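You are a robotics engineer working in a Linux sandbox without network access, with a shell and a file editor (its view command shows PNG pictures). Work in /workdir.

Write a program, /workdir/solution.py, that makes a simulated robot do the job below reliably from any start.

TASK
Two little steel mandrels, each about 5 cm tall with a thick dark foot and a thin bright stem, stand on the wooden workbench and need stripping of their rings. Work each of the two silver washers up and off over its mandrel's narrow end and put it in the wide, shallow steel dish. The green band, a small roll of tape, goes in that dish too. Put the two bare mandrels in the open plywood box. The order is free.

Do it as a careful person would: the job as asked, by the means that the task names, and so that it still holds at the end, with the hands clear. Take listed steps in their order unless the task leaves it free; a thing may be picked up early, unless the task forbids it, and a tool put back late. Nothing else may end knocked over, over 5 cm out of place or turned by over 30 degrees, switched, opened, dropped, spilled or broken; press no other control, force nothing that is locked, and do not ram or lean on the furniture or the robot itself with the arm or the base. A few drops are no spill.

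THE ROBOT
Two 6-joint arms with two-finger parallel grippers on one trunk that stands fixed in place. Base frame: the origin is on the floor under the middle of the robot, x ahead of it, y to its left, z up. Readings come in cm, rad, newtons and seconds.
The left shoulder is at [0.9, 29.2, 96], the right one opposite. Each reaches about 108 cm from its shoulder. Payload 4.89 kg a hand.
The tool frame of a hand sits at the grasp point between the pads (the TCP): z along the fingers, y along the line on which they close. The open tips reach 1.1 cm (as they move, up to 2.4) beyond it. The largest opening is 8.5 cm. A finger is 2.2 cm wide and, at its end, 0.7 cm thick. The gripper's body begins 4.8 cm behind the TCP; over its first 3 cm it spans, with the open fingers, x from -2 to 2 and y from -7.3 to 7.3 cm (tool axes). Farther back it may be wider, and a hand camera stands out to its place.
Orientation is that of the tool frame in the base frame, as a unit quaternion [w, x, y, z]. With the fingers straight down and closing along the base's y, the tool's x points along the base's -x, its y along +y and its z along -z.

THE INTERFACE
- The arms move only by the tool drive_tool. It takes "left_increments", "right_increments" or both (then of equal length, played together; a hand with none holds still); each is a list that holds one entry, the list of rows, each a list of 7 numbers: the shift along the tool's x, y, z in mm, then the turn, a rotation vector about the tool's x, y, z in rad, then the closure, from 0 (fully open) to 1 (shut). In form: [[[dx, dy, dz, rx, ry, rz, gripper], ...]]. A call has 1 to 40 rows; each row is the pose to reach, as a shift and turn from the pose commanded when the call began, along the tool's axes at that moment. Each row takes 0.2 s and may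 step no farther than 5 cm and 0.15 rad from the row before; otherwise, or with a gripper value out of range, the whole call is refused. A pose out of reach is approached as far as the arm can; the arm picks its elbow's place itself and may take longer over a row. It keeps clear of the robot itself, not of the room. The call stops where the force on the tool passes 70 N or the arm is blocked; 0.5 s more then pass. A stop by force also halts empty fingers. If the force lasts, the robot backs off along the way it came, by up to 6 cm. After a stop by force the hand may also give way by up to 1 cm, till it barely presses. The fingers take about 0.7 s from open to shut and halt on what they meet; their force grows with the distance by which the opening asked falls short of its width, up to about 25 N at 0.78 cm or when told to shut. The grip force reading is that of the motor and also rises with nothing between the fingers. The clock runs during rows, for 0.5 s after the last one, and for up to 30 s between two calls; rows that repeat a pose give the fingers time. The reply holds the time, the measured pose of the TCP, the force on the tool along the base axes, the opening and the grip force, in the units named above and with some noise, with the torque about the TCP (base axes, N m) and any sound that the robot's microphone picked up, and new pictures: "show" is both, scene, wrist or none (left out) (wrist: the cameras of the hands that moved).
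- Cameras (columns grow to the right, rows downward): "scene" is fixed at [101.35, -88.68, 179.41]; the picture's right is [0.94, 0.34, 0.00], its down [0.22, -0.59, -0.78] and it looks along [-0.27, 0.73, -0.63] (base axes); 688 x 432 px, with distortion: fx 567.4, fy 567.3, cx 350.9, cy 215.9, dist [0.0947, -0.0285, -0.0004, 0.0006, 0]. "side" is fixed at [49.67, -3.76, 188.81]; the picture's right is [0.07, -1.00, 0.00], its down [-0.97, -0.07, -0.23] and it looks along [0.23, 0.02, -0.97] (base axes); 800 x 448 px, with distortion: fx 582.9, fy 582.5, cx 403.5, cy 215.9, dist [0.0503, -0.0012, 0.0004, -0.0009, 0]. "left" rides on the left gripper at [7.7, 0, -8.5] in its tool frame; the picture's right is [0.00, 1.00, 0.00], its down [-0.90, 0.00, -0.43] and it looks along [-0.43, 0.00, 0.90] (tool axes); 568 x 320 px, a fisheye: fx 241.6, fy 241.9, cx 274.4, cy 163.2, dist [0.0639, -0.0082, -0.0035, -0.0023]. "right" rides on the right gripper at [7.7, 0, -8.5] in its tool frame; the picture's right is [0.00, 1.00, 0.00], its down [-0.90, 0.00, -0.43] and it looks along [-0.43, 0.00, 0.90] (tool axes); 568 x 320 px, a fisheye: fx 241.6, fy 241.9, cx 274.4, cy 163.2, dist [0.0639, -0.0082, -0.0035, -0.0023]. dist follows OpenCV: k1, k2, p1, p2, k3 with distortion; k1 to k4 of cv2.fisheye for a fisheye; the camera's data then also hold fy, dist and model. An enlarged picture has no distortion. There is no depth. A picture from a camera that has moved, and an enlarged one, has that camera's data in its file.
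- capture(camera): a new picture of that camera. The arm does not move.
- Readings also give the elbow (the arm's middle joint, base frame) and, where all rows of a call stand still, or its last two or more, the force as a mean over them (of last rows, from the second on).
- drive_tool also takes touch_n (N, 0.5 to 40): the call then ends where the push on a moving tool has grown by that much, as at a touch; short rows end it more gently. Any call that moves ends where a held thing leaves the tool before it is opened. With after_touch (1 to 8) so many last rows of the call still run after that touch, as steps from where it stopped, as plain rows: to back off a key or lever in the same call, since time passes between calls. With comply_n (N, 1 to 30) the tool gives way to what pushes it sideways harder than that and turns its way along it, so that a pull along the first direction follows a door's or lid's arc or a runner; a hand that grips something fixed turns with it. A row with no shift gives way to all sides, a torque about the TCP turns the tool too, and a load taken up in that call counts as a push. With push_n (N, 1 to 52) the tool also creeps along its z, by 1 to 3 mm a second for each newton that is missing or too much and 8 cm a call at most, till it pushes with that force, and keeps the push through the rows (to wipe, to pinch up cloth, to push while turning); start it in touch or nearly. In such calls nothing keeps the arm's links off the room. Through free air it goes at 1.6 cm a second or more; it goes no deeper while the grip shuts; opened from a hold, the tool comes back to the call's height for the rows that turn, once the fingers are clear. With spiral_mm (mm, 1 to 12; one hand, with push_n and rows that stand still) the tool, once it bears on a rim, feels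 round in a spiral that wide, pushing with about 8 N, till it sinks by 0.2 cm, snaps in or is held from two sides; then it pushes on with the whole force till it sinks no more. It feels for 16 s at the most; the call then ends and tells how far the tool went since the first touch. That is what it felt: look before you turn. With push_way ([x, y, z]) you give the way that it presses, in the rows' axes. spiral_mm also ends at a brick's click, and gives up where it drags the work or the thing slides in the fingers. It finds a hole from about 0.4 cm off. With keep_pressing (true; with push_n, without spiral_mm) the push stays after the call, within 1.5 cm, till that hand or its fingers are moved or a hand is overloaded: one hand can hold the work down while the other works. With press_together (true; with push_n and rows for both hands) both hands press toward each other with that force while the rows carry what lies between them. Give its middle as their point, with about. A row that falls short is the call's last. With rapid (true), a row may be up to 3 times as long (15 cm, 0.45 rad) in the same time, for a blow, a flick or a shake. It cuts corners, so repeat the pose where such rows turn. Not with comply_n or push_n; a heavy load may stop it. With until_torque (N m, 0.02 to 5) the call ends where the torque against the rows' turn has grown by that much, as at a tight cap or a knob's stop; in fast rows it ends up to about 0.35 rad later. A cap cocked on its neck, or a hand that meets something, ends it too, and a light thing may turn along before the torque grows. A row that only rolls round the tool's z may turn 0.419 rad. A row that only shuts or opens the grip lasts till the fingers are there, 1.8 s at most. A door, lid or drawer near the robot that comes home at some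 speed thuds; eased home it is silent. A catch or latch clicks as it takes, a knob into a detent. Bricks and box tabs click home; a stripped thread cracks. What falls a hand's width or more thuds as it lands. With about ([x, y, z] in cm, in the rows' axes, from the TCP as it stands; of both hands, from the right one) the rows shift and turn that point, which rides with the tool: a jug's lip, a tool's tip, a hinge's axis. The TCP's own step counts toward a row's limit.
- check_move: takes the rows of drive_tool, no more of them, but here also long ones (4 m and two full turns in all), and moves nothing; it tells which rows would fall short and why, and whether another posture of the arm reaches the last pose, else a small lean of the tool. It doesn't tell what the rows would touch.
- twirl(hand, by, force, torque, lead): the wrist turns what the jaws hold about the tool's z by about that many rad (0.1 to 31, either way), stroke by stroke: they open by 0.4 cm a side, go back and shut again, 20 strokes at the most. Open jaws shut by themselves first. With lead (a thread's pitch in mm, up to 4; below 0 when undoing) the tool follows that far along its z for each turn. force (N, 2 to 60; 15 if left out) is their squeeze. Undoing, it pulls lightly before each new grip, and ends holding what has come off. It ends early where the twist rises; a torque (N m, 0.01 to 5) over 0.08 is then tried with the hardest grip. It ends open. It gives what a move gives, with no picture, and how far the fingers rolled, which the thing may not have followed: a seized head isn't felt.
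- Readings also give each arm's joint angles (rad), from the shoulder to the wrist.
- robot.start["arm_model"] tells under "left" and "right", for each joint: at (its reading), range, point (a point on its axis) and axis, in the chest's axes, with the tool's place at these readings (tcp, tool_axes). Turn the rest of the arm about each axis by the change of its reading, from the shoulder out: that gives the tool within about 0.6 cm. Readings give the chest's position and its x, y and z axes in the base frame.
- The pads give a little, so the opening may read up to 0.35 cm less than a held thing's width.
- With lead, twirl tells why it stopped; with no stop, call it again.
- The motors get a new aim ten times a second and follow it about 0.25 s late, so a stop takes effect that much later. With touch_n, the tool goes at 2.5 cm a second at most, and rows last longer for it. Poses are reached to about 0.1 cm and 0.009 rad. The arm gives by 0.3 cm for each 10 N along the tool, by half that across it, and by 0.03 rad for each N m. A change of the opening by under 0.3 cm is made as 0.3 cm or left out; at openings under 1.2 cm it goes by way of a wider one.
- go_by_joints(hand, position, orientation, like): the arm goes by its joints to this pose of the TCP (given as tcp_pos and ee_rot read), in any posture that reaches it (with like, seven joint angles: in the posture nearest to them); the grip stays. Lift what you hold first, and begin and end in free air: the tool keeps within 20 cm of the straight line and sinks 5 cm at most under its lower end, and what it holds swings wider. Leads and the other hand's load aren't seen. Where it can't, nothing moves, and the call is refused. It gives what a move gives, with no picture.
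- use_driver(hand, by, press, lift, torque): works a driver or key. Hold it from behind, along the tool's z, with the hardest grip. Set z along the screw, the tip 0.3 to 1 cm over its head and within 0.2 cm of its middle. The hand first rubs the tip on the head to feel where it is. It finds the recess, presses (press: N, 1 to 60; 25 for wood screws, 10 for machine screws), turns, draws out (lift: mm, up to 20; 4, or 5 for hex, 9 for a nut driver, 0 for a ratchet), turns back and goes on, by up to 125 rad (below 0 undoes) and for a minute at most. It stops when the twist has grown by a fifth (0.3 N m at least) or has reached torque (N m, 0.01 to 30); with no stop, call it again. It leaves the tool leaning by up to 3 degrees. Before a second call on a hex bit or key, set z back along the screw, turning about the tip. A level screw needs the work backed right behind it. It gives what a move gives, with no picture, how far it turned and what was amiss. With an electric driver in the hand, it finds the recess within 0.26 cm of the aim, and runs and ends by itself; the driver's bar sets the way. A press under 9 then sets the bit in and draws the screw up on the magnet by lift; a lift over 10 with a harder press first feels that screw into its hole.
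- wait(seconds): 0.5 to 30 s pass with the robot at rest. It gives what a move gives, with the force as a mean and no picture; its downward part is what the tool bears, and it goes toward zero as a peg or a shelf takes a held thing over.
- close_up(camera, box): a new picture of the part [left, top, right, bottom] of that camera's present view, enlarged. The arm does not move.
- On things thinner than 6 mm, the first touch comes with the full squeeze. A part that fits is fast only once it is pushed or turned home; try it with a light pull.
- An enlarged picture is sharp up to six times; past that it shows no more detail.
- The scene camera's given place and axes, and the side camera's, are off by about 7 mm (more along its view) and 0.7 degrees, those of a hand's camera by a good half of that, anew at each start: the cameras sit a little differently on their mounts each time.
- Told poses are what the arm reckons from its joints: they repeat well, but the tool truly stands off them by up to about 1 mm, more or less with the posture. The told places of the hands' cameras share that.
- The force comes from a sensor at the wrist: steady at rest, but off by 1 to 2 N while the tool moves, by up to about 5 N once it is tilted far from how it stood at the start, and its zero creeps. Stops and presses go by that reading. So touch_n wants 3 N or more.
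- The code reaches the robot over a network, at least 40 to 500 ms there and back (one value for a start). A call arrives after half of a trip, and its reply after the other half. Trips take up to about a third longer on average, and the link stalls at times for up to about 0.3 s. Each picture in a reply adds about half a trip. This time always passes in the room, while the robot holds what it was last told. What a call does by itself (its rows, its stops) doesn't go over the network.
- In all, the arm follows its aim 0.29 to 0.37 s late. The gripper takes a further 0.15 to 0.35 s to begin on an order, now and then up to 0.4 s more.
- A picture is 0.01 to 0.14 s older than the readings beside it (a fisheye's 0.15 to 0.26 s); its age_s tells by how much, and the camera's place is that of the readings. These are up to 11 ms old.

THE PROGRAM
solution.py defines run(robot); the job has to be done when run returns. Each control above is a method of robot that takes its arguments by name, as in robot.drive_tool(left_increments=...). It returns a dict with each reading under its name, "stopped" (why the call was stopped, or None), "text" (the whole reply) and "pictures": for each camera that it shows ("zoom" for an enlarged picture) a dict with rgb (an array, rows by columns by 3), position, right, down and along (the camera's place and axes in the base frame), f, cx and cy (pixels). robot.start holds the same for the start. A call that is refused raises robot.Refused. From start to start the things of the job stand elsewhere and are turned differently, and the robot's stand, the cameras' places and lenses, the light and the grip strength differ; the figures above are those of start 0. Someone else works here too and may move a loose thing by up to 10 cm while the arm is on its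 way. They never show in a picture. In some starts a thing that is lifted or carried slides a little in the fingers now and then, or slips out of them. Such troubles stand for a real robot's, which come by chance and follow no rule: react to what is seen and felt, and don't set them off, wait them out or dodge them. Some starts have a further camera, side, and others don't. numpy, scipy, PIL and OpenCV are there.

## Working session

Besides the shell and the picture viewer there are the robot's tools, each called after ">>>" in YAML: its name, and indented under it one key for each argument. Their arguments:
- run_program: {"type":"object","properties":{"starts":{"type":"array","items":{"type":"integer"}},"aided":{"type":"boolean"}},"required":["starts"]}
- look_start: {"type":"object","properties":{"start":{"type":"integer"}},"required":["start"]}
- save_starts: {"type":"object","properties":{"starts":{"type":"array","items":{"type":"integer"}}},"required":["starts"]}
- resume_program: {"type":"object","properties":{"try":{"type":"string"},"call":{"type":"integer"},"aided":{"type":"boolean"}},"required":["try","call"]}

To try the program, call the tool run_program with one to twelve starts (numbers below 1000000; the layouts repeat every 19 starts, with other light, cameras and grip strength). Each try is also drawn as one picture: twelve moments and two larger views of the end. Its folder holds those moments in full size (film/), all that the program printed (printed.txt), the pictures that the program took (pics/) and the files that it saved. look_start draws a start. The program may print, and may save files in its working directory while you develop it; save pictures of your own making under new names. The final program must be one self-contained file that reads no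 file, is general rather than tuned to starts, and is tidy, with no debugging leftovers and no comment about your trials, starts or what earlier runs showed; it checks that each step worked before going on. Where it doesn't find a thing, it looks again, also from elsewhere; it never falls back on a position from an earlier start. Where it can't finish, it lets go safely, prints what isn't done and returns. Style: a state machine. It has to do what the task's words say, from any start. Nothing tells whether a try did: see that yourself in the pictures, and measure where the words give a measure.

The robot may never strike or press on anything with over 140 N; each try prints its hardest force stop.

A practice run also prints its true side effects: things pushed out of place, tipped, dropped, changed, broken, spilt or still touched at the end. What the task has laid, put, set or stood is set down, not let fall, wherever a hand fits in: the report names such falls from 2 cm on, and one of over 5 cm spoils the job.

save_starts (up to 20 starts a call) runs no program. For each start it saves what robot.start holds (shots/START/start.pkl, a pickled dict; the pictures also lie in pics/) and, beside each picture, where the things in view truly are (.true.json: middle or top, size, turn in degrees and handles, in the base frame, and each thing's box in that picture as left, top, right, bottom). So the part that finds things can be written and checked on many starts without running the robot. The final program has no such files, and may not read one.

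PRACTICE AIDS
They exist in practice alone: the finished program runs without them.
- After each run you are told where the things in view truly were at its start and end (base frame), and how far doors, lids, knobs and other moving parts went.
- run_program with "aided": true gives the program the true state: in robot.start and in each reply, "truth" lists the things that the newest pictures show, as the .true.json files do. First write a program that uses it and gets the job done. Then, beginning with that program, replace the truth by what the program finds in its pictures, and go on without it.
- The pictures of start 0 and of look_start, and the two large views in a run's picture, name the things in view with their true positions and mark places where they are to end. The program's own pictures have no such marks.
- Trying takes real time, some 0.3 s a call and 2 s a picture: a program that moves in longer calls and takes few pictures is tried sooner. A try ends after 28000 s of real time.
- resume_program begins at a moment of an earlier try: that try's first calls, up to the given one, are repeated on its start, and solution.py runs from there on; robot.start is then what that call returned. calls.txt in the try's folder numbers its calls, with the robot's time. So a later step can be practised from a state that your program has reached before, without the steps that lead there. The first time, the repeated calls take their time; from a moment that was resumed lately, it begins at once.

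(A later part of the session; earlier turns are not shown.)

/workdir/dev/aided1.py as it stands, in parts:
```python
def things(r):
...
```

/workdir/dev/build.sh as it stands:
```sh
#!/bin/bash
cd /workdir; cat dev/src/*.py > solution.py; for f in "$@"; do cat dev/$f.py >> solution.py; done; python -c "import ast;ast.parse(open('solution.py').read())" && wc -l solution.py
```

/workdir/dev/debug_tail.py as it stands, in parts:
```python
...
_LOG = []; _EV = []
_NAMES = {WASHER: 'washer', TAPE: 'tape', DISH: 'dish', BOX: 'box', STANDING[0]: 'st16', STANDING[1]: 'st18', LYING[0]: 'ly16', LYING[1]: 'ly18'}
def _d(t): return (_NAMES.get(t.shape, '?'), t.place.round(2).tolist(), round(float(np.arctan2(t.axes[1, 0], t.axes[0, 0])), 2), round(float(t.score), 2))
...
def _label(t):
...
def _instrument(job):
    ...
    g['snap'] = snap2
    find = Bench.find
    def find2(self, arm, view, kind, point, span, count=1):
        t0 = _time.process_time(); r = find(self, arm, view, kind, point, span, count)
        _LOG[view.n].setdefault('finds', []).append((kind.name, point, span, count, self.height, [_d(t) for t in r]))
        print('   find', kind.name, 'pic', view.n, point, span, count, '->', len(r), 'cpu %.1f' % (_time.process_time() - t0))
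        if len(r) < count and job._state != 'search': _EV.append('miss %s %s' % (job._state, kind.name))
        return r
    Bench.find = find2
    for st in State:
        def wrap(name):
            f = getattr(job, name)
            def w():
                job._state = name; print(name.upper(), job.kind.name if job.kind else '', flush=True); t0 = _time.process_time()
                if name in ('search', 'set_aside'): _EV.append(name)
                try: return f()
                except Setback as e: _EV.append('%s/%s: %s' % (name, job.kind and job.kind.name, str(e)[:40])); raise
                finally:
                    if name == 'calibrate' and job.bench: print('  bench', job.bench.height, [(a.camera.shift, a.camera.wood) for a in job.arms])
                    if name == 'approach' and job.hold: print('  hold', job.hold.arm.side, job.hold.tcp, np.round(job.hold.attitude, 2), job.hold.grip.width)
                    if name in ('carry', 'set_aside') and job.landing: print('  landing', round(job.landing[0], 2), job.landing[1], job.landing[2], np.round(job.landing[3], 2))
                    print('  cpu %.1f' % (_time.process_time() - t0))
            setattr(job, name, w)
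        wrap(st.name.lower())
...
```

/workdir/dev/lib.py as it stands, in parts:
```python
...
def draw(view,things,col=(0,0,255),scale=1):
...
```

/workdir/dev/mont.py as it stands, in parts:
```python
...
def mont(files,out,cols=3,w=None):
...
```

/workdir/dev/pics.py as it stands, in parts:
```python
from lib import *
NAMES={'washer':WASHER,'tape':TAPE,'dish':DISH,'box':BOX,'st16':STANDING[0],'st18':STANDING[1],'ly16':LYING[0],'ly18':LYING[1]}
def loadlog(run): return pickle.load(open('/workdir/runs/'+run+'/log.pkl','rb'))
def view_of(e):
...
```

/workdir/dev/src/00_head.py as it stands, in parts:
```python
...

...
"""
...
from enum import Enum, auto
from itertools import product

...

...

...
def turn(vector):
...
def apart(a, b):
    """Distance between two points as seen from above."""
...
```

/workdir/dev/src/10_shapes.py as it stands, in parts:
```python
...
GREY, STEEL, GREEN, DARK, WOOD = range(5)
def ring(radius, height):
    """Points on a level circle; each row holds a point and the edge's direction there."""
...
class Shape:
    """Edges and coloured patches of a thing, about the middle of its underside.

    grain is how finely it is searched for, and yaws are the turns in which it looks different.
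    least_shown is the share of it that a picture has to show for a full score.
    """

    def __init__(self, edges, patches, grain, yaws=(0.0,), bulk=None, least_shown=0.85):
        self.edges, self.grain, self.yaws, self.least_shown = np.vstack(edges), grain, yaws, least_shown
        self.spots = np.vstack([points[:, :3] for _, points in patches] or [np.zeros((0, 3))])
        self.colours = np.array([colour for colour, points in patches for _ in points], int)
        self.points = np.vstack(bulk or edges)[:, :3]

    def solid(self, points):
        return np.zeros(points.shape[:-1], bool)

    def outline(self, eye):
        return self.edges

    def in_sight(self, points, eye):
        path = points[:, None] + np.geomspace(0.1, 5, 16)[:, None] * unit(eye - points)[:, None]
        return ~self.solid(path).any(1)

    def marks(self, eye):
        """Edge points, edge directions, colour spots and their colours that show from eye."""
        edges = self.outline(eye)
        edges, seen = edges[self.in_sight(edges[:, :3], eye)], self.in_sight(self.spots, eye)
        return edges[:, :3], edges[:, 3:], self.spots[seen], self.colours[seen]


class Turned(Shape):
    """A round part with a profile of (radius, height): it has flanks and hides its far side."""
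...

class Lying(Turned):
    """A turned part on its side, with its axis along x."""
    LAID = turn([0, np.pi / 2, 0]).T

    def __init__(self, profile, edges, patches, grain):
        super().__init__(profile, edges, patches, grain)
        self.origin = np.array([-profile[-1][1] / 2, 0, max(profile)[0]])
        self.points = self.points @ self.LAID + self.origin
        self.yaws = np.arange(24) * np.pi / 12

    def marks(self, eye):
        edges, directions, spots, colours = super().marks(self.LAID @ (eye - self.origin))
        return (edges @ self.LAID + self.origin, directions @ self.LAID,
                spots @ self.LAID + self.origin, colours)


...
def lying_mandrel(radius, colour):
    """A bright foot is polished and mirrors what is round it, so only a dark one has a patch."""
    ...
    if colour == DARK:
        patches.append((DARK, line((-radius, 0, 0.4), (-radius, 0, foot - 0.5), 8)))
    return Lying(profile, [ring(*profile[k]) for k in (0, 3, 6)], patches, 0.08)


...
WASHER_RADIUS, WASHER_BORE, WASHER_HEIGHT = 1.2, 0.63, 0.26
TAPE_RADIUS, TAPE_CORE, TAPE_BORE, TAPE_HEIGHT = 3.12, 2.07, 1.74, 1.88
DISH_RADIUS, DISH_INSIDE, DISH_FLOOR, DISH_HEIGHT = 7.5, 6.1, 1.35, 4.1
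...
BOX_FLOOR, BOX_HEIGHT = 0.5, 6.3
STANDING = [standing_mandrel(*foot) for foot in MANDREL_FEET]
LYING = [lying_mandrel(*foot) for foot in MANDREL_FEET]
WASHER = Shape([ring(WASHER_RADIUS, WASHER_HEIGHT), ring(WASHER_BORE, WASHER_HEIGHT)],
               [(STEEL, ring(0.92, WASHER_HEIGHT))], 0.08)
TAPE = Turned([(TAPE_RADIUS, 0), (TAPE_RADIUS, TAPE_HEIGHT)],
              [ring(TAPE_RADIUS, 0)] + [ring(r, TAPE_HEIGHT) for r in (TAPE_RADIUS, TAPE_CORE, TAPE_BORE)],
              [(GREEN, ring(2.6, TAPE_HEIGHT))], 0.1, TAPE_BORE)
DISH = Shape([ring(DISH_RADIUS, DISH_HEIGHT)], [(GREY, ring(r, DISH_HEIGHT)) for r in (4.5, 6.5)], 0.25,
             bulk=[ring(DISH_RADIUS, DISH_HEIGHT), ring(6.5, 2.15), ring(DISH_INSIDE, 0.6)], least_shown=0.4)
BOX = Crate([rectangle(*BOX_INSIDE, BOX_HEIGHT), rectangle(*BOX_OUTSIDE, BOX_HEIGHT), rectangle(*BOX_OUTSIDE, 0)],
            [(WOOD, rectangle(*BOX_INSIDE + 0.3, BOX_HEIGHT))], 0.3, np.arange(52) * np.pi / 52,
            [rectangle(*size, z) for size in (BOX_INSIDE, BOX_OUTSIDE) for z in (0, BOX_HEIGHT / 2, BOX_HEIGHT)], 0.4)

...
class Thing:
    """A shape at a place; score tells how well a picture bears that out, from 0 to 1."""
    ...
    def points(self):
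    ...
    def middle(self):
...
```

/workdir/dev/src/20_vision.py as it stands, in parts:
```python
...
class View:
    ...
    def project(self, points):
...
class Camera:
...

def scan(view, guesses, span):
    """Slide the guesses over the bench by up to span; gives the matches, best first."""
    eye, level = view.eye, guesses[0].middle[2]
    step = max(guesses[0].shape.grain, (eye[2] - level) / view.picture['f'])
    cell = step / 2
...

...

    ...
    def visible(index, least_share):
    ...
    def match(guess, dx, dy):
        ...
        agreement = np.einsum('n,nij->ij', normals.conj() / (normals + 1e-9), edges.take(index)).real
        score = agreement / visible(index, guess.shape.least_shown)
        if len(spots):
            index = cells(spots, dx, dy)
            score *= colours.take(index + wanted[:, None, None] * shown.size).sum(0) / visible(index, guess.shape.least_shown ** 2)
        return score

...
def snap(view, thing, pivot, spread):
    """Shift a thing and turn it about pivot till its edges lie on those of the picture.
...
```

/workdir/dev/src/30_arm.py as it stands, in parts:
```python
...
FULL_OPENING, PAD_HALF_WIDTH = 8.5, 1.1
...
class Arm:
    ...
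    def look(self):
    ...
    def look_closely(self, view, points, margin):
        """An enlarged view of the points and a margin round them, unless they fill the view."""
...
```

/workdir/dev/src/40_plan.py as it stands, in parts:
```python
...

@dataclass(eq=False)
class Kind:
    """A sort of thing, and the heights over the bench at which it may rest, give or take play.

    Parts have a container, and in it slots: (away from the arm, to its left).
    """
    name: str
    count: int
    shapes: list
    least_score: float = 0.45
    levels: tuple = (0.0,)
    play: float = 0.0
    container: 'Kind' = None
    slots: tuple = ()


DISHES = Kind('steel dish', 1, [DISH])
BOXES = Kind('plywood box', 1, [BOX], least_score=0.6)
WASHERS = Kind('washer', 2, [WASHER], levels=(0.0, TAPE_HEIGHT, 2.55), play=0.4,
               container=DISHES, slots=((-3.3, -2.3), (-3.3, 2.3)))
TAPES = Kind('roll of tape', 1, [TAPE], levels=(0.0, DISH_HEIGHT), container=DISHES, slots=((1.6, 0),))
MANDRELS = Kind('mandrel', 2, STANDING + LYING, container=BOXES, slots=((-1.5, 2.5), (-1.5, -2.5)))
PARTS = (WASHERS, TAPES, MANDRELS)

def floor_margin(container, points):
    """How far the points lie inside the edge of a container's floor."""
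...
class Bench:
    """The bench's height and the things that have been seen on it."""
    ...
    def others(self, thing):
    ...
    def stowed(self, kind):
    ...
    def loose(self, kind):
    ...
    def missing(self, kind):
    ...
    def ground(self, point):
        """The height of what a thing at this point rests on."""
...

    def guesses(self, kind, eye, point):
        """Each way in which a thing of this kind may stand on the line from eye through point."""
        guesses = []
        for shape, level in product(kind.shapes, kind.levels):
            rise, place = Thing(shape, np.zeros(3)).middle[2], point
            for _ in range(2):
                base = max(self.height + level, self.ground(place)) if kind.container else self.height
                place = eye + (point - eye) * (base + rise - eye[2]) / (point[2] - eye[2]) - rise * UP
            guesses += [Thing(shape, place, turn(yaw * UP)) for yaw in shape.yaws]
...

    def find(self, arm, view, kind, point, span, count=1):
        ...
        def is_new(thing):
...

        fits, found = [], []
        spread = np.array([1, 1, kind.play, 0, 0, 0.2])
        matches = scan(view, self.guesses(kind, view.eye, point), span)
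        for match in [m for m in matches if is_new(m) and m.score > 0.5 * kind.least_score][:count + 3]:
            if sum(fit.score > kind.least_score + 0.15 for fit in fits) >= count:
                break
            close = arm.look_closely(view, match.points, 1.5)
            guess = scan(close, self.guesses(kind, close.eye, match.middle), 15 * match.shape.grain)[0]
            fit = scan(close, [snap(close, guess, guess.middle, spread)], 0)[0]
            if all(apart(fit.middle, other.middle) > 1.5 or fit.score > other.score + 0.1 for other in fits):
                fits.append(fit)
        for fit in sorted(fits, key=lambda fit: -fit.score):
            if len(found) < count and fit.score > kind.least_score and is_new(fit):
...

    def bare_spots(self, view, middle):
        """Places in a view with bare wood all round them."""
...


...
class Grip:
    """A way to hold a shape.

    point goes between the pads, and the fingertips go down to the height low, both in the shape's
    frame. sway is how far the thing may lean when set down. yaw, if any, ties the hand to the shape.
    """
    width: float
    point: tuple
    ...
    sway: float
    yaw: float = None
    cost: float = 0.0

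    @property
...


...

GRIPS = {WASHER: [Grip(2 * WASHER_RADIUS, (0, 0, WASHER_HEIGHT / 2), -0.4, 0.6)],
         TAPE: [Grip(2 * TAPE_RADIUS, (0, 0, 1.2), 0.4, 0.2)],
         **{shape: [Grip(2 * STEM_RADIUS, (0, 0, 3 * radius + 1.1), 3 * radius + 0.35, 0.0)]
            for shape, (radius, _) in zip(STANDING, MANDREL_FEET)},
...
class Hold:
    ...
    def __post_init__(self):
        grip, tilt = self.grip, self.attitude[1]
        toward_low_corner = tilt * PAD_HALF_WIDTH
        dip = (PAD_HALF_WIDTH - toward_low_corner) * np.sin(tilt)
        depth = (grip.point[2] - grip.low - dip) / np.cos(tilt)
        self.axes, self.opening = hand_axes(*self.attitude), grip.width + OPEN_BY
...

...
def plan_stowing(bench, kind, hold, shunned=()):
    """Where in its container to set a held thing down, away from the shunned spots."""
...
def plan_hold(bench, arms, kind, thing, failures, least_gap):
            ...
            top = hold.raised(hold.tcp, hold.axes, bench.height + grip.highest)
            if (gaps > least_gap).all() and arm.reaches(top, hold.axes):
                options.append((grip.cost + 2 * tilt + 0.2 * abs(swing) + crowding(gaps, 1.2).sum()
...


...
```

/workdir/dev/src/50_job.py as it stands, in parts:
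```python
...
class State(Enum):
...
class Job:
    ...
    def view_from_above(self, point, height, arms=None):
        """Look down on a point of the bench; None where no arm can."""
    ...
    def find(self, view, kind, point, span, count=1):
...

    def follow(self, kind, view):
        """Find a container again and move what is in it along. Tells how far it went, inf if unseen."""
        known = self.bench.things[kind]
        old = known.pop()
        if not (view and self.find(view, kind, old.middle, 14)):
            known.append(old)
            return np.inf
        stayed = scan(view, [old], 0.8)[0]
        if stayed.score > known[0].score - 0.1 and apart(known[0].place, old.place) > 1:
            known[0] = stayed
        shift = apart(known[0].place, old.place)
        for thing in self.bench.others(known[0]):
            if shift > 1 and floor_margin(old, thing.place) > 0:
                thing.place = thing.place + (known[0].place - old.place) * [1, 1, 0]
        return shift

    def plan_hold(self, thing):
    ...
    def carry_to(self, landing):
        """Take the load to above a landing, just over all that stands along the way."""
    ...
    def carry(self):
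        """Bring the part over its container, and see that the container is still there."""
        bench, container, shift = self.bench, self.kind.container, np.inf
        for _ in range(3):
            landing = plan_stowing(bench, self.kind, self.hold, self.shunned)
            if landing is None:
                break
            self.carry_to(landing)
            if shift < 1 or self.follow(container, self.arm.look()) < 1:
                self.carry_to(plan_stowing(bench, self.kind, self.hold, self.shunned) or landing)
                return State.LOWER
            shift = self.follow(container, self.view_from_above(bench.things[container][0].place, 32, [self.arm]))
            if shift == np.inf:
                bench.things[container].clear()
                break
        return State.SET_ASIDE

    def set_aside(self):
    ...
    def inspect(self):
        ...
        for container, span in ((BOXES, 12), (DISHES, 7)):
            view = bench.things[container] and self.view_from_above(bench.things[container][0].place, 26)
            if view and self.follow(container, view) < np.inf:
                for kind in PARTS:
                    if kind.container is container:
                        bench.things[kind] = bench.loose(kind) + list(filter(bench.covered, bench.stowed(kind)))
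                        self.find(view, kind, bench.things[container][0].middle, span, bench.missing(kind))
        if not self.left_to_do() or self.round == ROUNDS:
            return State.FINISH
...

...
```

View /workdir/view/a.png

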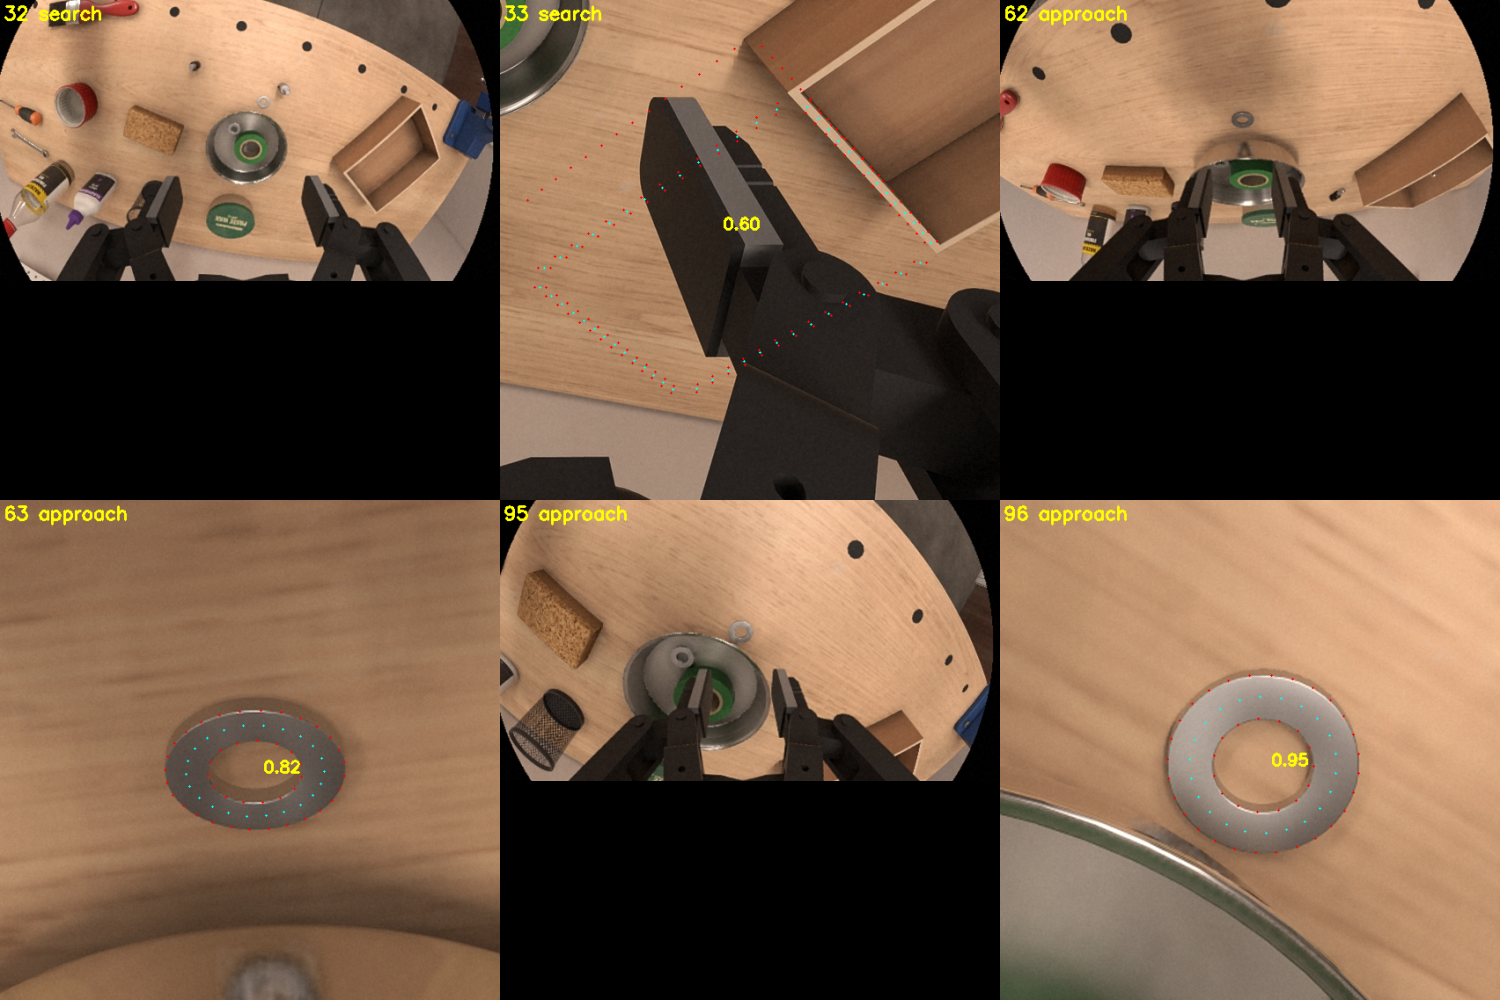

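```bash
cd /workdir; cp -r dev/src dev/src_v3; python - <<'E'
def edit(p, *pairs):
    p='dev/src/'+p; s=open(p).read()
    for a,b in pairs:
        assert s.count(a)==1,(p,a,s.count(a)); s=s.replace(a,b)
    open(p,'w').write(s)

edit('10_shapes.py',
('''    least_shown is the share of it that a picture has to show for a full score.
''',''),
('''yaws=(0.0,), bulk=None, least_shown=0.85):
        self.edges, self.grain, self.yaws, self.least_shown = np.vstack(edges), grain, yaws, least_shown
''','''yaws=(0.0,), bulk=None):
        self.edges, self.grain, self.yaws = np.vstack(edges), grain, yaws
'''),
('''class Lying(Turned):
    """A turned part on its side, with its axis along x."""
    LAID = turn([0, np.pi / 2, 0]).T

    def __init__(self, profile, edges, patches, grain):
        super().__init__(profile, edges, patches, grain)
        self.origin = np.array([-profile[-1][1] / 2, 0, max(profile)[0]])
        self.points = self.points @ self.LAID + self.origin
        self.yaws = np.arange(24) * np.pi / 12

    def marks(self, eye):
        edges, directions, spots, colours = super().marks(self.LAID @ (eye - self.origin))
        return (edges @ self.LAID + self.origin, directions @ self.LAID,
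                spots @ self.LAID + self.origin, colours)
''','''class Tipped(Turned):
    """A turned part whose axis is tipped by an angle toward x."""

    def __init__(self, angle, yaw_count, profile, edges, patches, grain, bore=0.0):
        super().__init__(profile, edges, patches, grain, bore)
        sin, cos = np.sin(angle), np.cos(angle)
        self.lean = turn([0, angle, 0]).T
        self.origin = np.array([-sin * profile[-1][1] / 2, 0, max(sin * r - cos * z for r, z in profile)])
        self.points = self.points @ self.lean + self.origin
        self.yaws = np.arange(yaw_count) * 2 * np.pi / yaw_count

    def marks(self, eye):
        edges, directions, spots, colours = super().marks(self.lean @ (eye - self.origin))
        return edges @ self.lean + self.origin, directions @ self.lean, spots @ self.lean + self.origin, colours
'''),
("return Lying(profile, [ring","return Tipped(np.pi / 2, 24, profile, [ring"),
('''TAPE = Turned([(TAPE_RADIUS, 0), (TAPE_RADIUS, TAPE_HEIGHT)],
              [ring(TAPE_RADIUS, 0)] + [ring(r, TAPE_HEIGHT) for r in (TAPE_RADIUS, TAPE_CORE, TAPE_BORE)],
              [(GREEN, ring(2.6, TAPE_HEIGHT))], 0.1, TAPE_BORE)
''','''TAPE_PROFILE = [(TAPE_RADIUS, 0), (TAPE_RADIUS, TAPE_HEIGHT)]
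TAPE_EDGES = [ring(TAPE_RADIUS, 0)] + [ring(r, TAPE_HEIGHT) for r in (TAPE_RADIUS, TAPE_CORE, TAPE_BORE)]
TAPE_FACE, TAPE_SIDE = (GREEN, ring(2.6, TAPE_HEIGHT)), (GREEN, ring(TAPE_RADIUS, TAPE_HEIGHT / 2))
TAPE = Turned(TAPE_PROFILE, TAPE_EDGES, [TAPE_FACE], 0.1, TAPE_BORE)
TIPPED_TAPES = [Tipped(angle, 14, TAPE_PROFILE, TAPE_EDGES, [TAPE_FACE, TAPE_SIDE], 0.2, TAPE_BORE)
                for angle in (0.35, 0.75, 1.15, np.pi / 2)]
'''),
(", ring(DISH_INSIDE, 0.6)], least_shown=0.4)",", ring(DISH_INSIDE, 0.6)])"),
("(0, BOX_HEIGHT / 2, BOX_HEIGHT)], 0.4)","(0, BOX_HEIGHT / 2, BOX_HEIGHT)])"))

edit('20_vision.py',
('''def scan(view, guesses, span):
    """Slide the guesses over the bench by up to span; gives the matches, best first."""
''','''def scan(view, guesses, span, least_shown=0.85):
    """Slide the guesses over the bench by up to span; gives the matches, best first.

    least_shown is the share of a thing that the picture has to show for a full score.
    """
'''),
("visible(index, guess.shape.least_shown)","visible(index, least_shown)"),
('''            score *= colours.take(index + wanted[:, None, None] * shown.size).sum(0) / visible(index, guess.shape.least_shown ** 2)
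''','''            likeness = colours.take(index + wanted[:, None, None] * shown.size).sum(0)
            score *= likeness / visible(index, least_shown ** 2)
'''))

edit('40_plan.py',
('''@dataclass(eq=False)
class Kind:
    """A sort of thing, and the heights over the bench at which it may rest, give or take play.

    Parts have a container, and in it slots: (away from the arm, to its left).
    """
    name: str
    count: int
    shapes: list
    least_score: float = 0.45
    levels: tuple = (0.0,)
    play: float = 0.0
    container''','''@dataclass
class Rest:
    """Ways for a thing to rest: shapes and heights over the bench, give or take rise and lean."""
    shapes: list
    levels: tuple = (0.0,)
    rise: float = 0.0
    lean: float = 0.0


@dataclass(eq=False)
class Kind:
    """A sort of thing, with its ways to rest, the likelier first.

    Parts have a container, and in it slots: (away from the arm, to its left).
    """
    name: str
    count: int
    rests: list
    least_score: float = 0.45
    container'''),
('''DISHES = Kind('steel dish', 1, [DISH])
BOXES = Kind('plywood box', 1, [BOX], least_score=0.6)
WASHERS = Kind('washer', 2, [WASHER], levels=(0.0, TAPE_HEIGHT, 2.55), play=0.4,
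               container=DISHES, slots=((-3.3, -2.3), (-3.3, 2.3)))
TAPES = Kind('roll of tape', 1, [TAPE], levels=(0.0, DISH_HEIGHT), container=DISHES, slots=((1.6, 0),))
MANDRELS = Kind('mandrel', 2, STANDING + LYING, container=BOXES, slots=((-1.5, 2.5), (-1.5, -2.5)))
''','''DISHES = Kind('steel dish', 1, [Rest([DISH])])
BOXES = Kind('plywood box', 1, [Rest([BOX])], least_score=0.6)
WASHERS = Kind('washer', 2, [Rest([WASHER], (0.0, TAPE_HEIGHT, 2.55), rise=0.4)],
               container=DISHES, slots=((-3.3, -2.3), (-3.3, 2.3)))
TAPES = Kind('roll of tape', 1, [Rest([TAPE], (0.0, DISH_HEIGHT)), Rest(TIPPED_TAPES, rise=0.5, lean=0.15)],
             container=DISHES, slots=((1.6, 0),))
MANDRELS = Kind('mandrel', 2, [Rest(STANDING), Rest(LYING)], container=BOXES, slots=((-1.5, 2.5), (-1.5, -2.5)))
'''),
('''    def guesses(self, kind, eye, point):
        """Each way in which a thing of this kind may stand on the line from eye through point."""
        guesses = []
        for shape, level in product(kind.shapes, kind.levels):
            rise, place = Thing(shape, np.zeros(3)).middle[2], point
            for _ in range(2):
                base = max(self.height + level, self.ground(place)) if kind.container else self.height
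''','''    def guesses(self, rest, eye, point):
        """Each way in which a thing may rest on the line from eye through point."""
        guesses = []
        for shape, level in product(rest.shapes, rest.levels):
            rise, place = Thing(shape, np.zeros(3)).middle[2], point
            for _ in range(2):
                base = self.height if shape in (DISH, BOX) else max(self.height + level, self.ground(place))
'''),
('''        fits, found = [], []
        spread = np.array([1, 1, kind.play, 0, 0, 0.2])
        matches = scan(view, self.guesses(kind, view.eye, point), span)
        for match in [m for m in matches if is_new(m) and m.score > 0.5 * kind.least_score][:count + 3]:
            if sum(fit.score > kind.least_score + 0.15 for fit in fits) >= count:
                break
            close = arm.look_closely(view, match.points, 1.5)
            guess = scan(close, self.guesses(kind, close.eye, match.middle), 15 * match.shape.grain)[0]
            fit = scan(close, [snap(close, guess, guess.middle, spread)], 0)[0]
            if all(apart(fit.middle, other.middle) > 1.5 or fit.score > other.score + 0.1 for other in fits):
                fits.append(fit)
        for fit''','''        def close_fits(rest):
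            spread = np.array([1, 1, rest.rise, rest.lean, rest.lean, 0.2])
            matches = scan(view, self.guesses(rest, view.eye, point), span)
            for match in [m for m in matches if is_new(m) and m.score > 0.4 * kind.least_score][:count + 3]:
                close = arm.look_closely(view, match.points, 1.5)
                guess = scan(close, self.guesses(rest, close.eye, match.middle), 15 * match.shape.grain)[0]
                yield scan(close, [snap(close, guess, guess.middle, spread)], 0)[0]

        fits, found = [], []
        for fit in chain.from_iterable(map(close_fits, kind.rests if count else ())):
            if all(apart(fit.middle, other.middle) > 1.5 or fit.score > other.score + 0.1 for other in fits):
                fits.append(fit)
            if sum(other.score > kind.least_score + 0.15 and is_new(other) for other in fits) >= count:
                break
        for fit'''),
('''    def bare_spots(self''','''    def stayed(self, kind, view):
        """Whether a container, half hidden by the hand, fits its known place as well as any other."""
        known = self.things[kind][0]
        best = scan(view, self.guesses(kind.rests[0], view.eye, known.middle), 12, 0.4)[0]
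        return scan(view, [known], 0.8, 0.4)[0].score > max(0.4, best.score - 0.1)

    def bare_spots(self'''),
('''    frame. sway is how far the thing may lean when set down. yaw, if any, ties the hand to the shape.
''','''    frame. sway is how far the thing may lean when set down. yaw, if any, ties the hand to the shape.
    aside is how far the point lies off the pads' middle.
'''),
('''    yaw: float = None
    cost''','''    yaw: float = None
    aside: float = 0.0
    cost'''),
('''GRIPS = {WASHER: [Grip(2 * WASHER_RADIUS, (0, 0, WASHER_HEIGHT / 2), -0.4, 0.6)],
         TAPE: [Grip(2 * TAPE_RADIUS, (0, 0, 1.2), 0.4, 0.2)],
''','''def tipped_tape_grips(shape):
    """Across the roll; one that stands on edge also by its two faces."""
    top = shape.points[:, 2].max()
    grips = [Grip(2 * TAPE_RADIUS, (0, 0, top / 2), top / 2 - 0.8, 0.4, yaw=0.0)]
    if shape is TIPPED_TAPES[-1]:
        grips.append(Grip(TAPE_HEIGHT, (0, 0, top - 1), top - 2, 0.6, yaw=np.pi / 2))
    return grips


GRIPS = {WASHER: [Grip(2 * WASHER_RADIUS, (0, 0, WASHER_HEIGHT / 2), -0.4, 0.6, aside=aside, cost=abs(aside))
                  for aside in (0.0, 0.75, -0.75)],
         TAPE: [Grip(2 * TAPE_RADIUS, (0, 0, 1.2), 0.4, 0.2)],
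         **{shape: tipped_tape_grips(shape) for shape in TIPPED_TAPES},
'''),
('''        toward_low_corner = tilt * PAD_HALF_WIDTH
        dip = (PAD_HALF_WIDTH - toward_low_corner) * np.sin(tilt)
''','''        toward_low_corner = min(tilt * PAD_HALF_WIDTH + grip.aside, 0.95)
        dip = (PAD_HALF_WIDTH - toward_low_corner) * np.sin(tilt)
        self.bites = dip < grip.point[2]
'''),
("if (gaps > least_gap).all() and arm.reaches","if hold.bites and (gaps > least_gap).all() and arm.reaches"))

edit('00_head.py',("from itertools import product","from itertools import chain, product"))

edit('50_job.py',
('''    def follow(self, kind, view):
        """Find a container again and move what is in it along. Tells how far it went, inf if unseen."""
        known = self.bench.things[kind]
        old = known.pop()
        if not (view and self.find(view, kind, old.middle, 14)):
            known.append(old)
            return np.inf
        stayed = scan(view, [old], 0.8)[0]
        if stayed.score > known[0].score - 0.1 and apart(known[0].place, old.place) > 1:
            known[0] = stayed
        shift = apart(known[0].place, old.place)
        for thing in self.bench.others(known[0]):
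            if shift > 1 and floor_margin(old, thing.place) > 0:
                thing.place = thing.place + (known[0].place - old.place) * [1, 1, 0]
        return shift
''','''    def follow(self, kind, height, arms=None):
        """Look down on a container, find it afresh and move what is in it along. Gives the view, if found."""
        known = self.bench.things[kind]
        old = known[0]
        for rise in (0, 8):
            view = self.view_from_above(old.place, height + rise, arms)
            known.clear()
            if view and self.find(view, kind, old.middle, 14):
                for thing in self.bench.others(known[0]):
                    if apart(known[0].place, old.place) > 1 and floor_margin(old, thing.place) > 0:
                        thing.place = thing.place + (known[0].place - old.place) * [1, 1, 0]
                return view
        return None
'''),
('''        bench, container, shift = self.bench, self.kind.container, np.inf
        for _ in range(3):
            landing = plan_stowing(bench, self.kind, self.hold, self.shunned)
            if landing is None:
                break
            self.carry_to(landing)
            if shift < 1 or self.follow(container, self.arm.look()) < 1:
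                self.carry_to(plan_stowing(bench, self.kind, self.hold, self.shunned) or landing)
                return State.LOWER
            shift = self.follow(container, self.view_from_above(bench.things[container][0].place, 32, [self.arm]))
            if shift == np.inf:
                bench.things[container].clear()
                break
        return State.SET_ASIDE
''','''        bench, container, last_place = self.bench, self.kind.container, None
        for _ in range(3):
            landing = plan_stowing(bench, self.kind, self.hold, self.shunned)
            if landing is None:
                break
            self.carry_to(landing)
            place = bench.things[container][0].place
            if (last_place is not None and apart(place, last_place) < 1) or bench.stayed(container, self.arm.look()):
                return State.LOWER
            last_place = place
            if not self.follow(container, 32, [self.arm]):
                break
        return State.SET_ASIDE
'''),
('''            view = bench.things[container] and self.view_from_above(bench.things[container][0].place, 26)
            if view and self.follow(container, view) < np.inf:
                for kind in PARTS:
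                    if kind.container is container:
                        bench.things[kind] = bench.loose(kind) + list(filter(bench.covered, bench.stowed(kind)))
                        self.find(view, kind, bench.things[container][0].middle, span, bench.missing(kind))
''','''            view = bench.things[container] and self.follow(container, 26)
            for kind in PARTS:
                if view and kind.container is container:
                    bench.things[kind] = bench.loose(kind) + list(filter(bench.covered, bench.stowed(kind)))
                    self.find(view, kind, bench.things[container][0].middle, span, bench.missing(kind))
'''))

p='dev/debug_tail.py'; s=open(p).read()
s=s.replace("LYING[1]: 'ly18'}","LYING[1]: 'ly18', **{t: 'tape%d' % (k + 1) for k, t in enumerate(TIPPED_TAPES)}}")
s=s.replace("    Bench.find = find2\n","""    Bench.find = find2
    stayed = Bench.stayed
    def stayed2(self, kind, view):
        known = self.things[kind][0]; r = stayed(self, kind, view)
        print('   stayed', kind.name, 'pic', view.n, r, '%.2f' % scan(view, [known], 0.8, 0.4)[0].score, _label(known))
        if not r: _EV.append('moved? ' + kind.name)
        return r
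    Bench.stayed = stayed2
""")
open(p,'w').write(s)
p='dev/pics.py'; s=open(p).read()
s=s.replace("'ly18':LYING[1]}","'ly18':LYING[1],**{'tape%d'%(k+1):t for k,t in enumerate(TIPPED_TAPES)}}")
open(p,'w').write(s)
E
dev/build.sh debug_tail sc_drop; cat dev/lib.py; grep -n "pic .*tape" runs/011_start8/dbg.txt runs/011_start9/dbg.txt | cut -c1-170 | head -30
```

```text
1298 solution.py
import os; os.environ["OPENBLAS_NUM_THREADS"]="1"
import glob,sys
sys.path.insert(0,'/workdir/dev')
exec(compile(''.join(open(f).read() for f in sorted(glob.glob('/workdir/dev/src/*.py'))),'sol','exec'))
from data import *; from base1 import pose as rpose; from mont import mont
import time
np.set_printoptions(precision=2,suppress=True,linewidth=200)
def allruns(): return sorted(glob.glob('/workdir/runs/00[456]_start*'),key=lambda s:int(s.split('start')[-1]))
def mkview(e,cam,mask=True):
    h=e[1]; return View(e[2],cam,(*rpose(e[3],h),e[3][h+'_width']) if mask else None)
def draw(view,things,col=(0,0,255),scale=1):
    im=cv2.resize(view.picture['rgb'][:,:,::-1],None,fx=scale,fy=scale,interpolation=cv2.INTER_CUBIC)
    for t in things:
        P,_,S,_=t.marks(view.eye)
        for u in view.project(P): cv2.circle(im,tuple(np.round((u+.5)*scale-.5).astype(int)),1,col,-1)
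        for u in view.project(S): cv2.circle(im,tuple(np.round((u+.5)*scale-.5).astype(int)),1,(255,255,0),-1)
        u=view.project(t.middle)*scale; cv2.putText(im,'%.2f'%t.score,(int(u[0])+10,int(u[1])),0,0.6,(0,255,255),2)
    return im
def cams():
    return {k:Camera(*v) for k,v in pickle.load(open('/workdir/dev/cams.pkl','rb')).items()}
cv2.setNumThreads(1)
def distinct_(ms,gap):
    out=[]
    for m in ms:
        if all(apart(m.place,o.place)>gap for o in out): out.append(m)
    return out
runs/011_start8/dbg.txt:23:      pic 14 guess 0.89 ('tape', [71.04, -8.45, 88.04], 0.2, 0.89) TRUE in [-0.16  0.05  0.08] tilt 0
runs/011_start8/dbg.txt:137:      pic 32 guess 0.83 ('tape', [71.05, -8.36, 88.04], -0.01, 0.82) TRUE in [-0.05  0.14  0.08] tilt 0
runs/011_start9/dbg.txt:20:      pic 11 guess 0.89 ('tape', [70.99, -8.53, 88.12], 0.33, 0.89) TRUE in [-0.21 -0.03  0.16] tilt 0
runs/011_start9/dbg.txt:99:      pic 23 guess 0.84 ('tape', [71.08, -8.41, 88.12], 0.33, 0.84) TRUE in [-0.12  0.09  0.16] tilt 0
runs/011_start9/dbg.txt:126:      pic 25 guess 0.60 ('tape', [75.53, -8.84, 88.12], 0.02, 0.55) TRUE in [-0.17 -0.04 -1.14] tilt 28
runs/011_start9/dbg.txt:133:      pic 27 guess 0.44 ('tape', [75.86, -8.97, 88.12], 0.0, 0.43) TRUE in [ 0.16 -0.17 -1.14] tilt 28
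runs/011_start9/dbg.txt:143:      pic 29 guess 0.61 ('tape', [75.54, -8.81, 88.12], 0.04, 0.57) TRUE in [-0.16 -0.01 -1.14] tilt 28
runs/011_start9/dbg.txt:150:      pic 31 guess 0.44 ('tape', [75.89, -8.96, 88.12], 0.01, 0.45) TRUE in [ 0.19 -0.16 -1.14] tilt 28
runs/011_start9/dbg.txt:160:      pic 33 guess 0.61 ('tape', [75.51, -8.85, 88.12], 0.03, 0.55) TRUE in [-0.19 -0.05 -1.14] tilt 28
runs/011_start9/dbg.txt:167:      pic 35 guess 0.46 ('tape', [75.77, -8.72, 88.12], -0.01, 0.46) TRUE in [ 0.07  0.08 -1.14] tilt 28
runs/011_start9/dbg.txt:197:      pic 38 guess 0.93 ('tape', [88.97, -11.22, 89.47], 0.1, 0.93) TRUE in [-0.03 -0.02  0.11] tilt 0
runs/011_start9/dbg.txt:356:      pic 64 guess 0.93 ('tape', [88.88, -11.23, 89.47], -0.31, 0.94) TRUE in [-0.12 -0.03  0.11] tilt 0
```

```bash
cd /workdir/dev; grep -n "find roll" ../runs/011_start8/dbg.txt | cut -c1-120 | head -8; cat > t12.py <<'E'
from pics import *
class FA:
    def look_closely(self,v,p,m): return v
ims=[]
for run,z,n,pt,span in [('011_start9',88.12,24,(75,-9),15),('011_start9',88.12,25,(75,-9),3),('011_start9',88.12,26,(75,-9),3),('011_start9',88.12,27,(75,-9),3),('011_start5',88.13,27,(73.6,-3),3),('011_start5',88.13,28,(73.6,-3),3),('011_start5',88.13,29,(73.6,-3),3),('011_start8',88.04,int(sys.argv[1]),(77,-8),15),('011_start8',88.04,int(sys.argv[2]),(75,-10),28)]:
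    e=loadlog(run)[n]; v=view_of(e); b=Bench(z); t0=time.process_time()
    r=b.find(FA(),v,TAPES,np.r_[pt,z+2],span)
    tr=[x for x in e['truth'] or [] if 'tape' in x['name']]
    print(run,n,[(TIPPED_TAPES.index(t.shape) if t.shape in TIPPED_TAPES else 'level',t.middle,round(float(t.score),2)) for t in r],[(x['centre'],x['tilt']) for x in tr],'%.1f s'%(time.process_time()-t0))
    im=draw(v,r,scale=1 if v.size[0]!=568 else 3)
    if v.size[0]==568:
        u=(v.project(np.r_[pt,z+2])*3).astype(int); im=im[max(0,u[1]-200):u[1]+200,max(0,u[0]-200):u[0]+200]
    ims.append(im)
mont(ims,'/workdir/view/a.png',5,300)
E
python t12.py 34 35
```

```text
24:   find roll of tape pic 6 [ 75.   -10.    90.04] 28 1 -> 1 cpu 1.4
138:   find roll of tape pic 31 [71.04 -8.45 88.98] 3 1 -> 1 cpu 0.2
166:   find roll of tape pic 33 [80.56 -9.61 90.04] 15 1 -> 0 cpu 0.6
173:   find roll of tape pic 35 [ 75.   -10.    90.04] 28 1 -> 0 cpu 0.9
177:   find roll of tape pic 40 [92.   -6.   90.04] 28 1 -> 0 cpu 0.8
180:   find roll of tape pic 42 [78.   22.   90.04] 28 1 -> 0 cpu 1.2
182:   find roll of tape pic 43 [100.    24.    90.04] 28 1 -> 0 cpu 0.9
185:   find roll of tape pic 44 [ 75.   -30.    90.04] 28 1 -> 0 cpu 0.8
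011_start9 24 [('level', array([75.73, -8.99, 89.06]), 0.67)] [([75.7, -8.8, 90.2], 28)] 0.7 s
011_start9 25 [(0, array([75.2 , -9.04, 90.28]), 0.88)] [([75.7, -8.8, 90.2], 28)] 1.0 s
011_start9 26 [(0, array([75.33, -8.68, 90.13]), 0.88)] [([75.7, -8.8, 90.2], 28)] 1.0 s
011_start9 27 [(0, array([75.29, -8.56, 90.31]), 0.9)] [([75.7, -8.8, 90.2], 28)] 0.7 s
011_start5 27 [(0, array([73.23, -2.85, 90.  ]), 0.73)] [] 0.5 s
011_start5 28 [(0, array([73.23, -2.78, 89.98]), 0.67)] [] 0.5 s
011_start5 29 [(0, array([73.2 , -2.78, 90.08]), 0.73)] [] 0.5 s
011_start8 34 [] [([77.8, -7.5, 91.1], 90)] 3.2 s
011_start8 35 [(3, array([77.61, -8.07, 90.83]), 0.61)] [([77.8, -7.5, 91.1], 90)] 8.7 s
```

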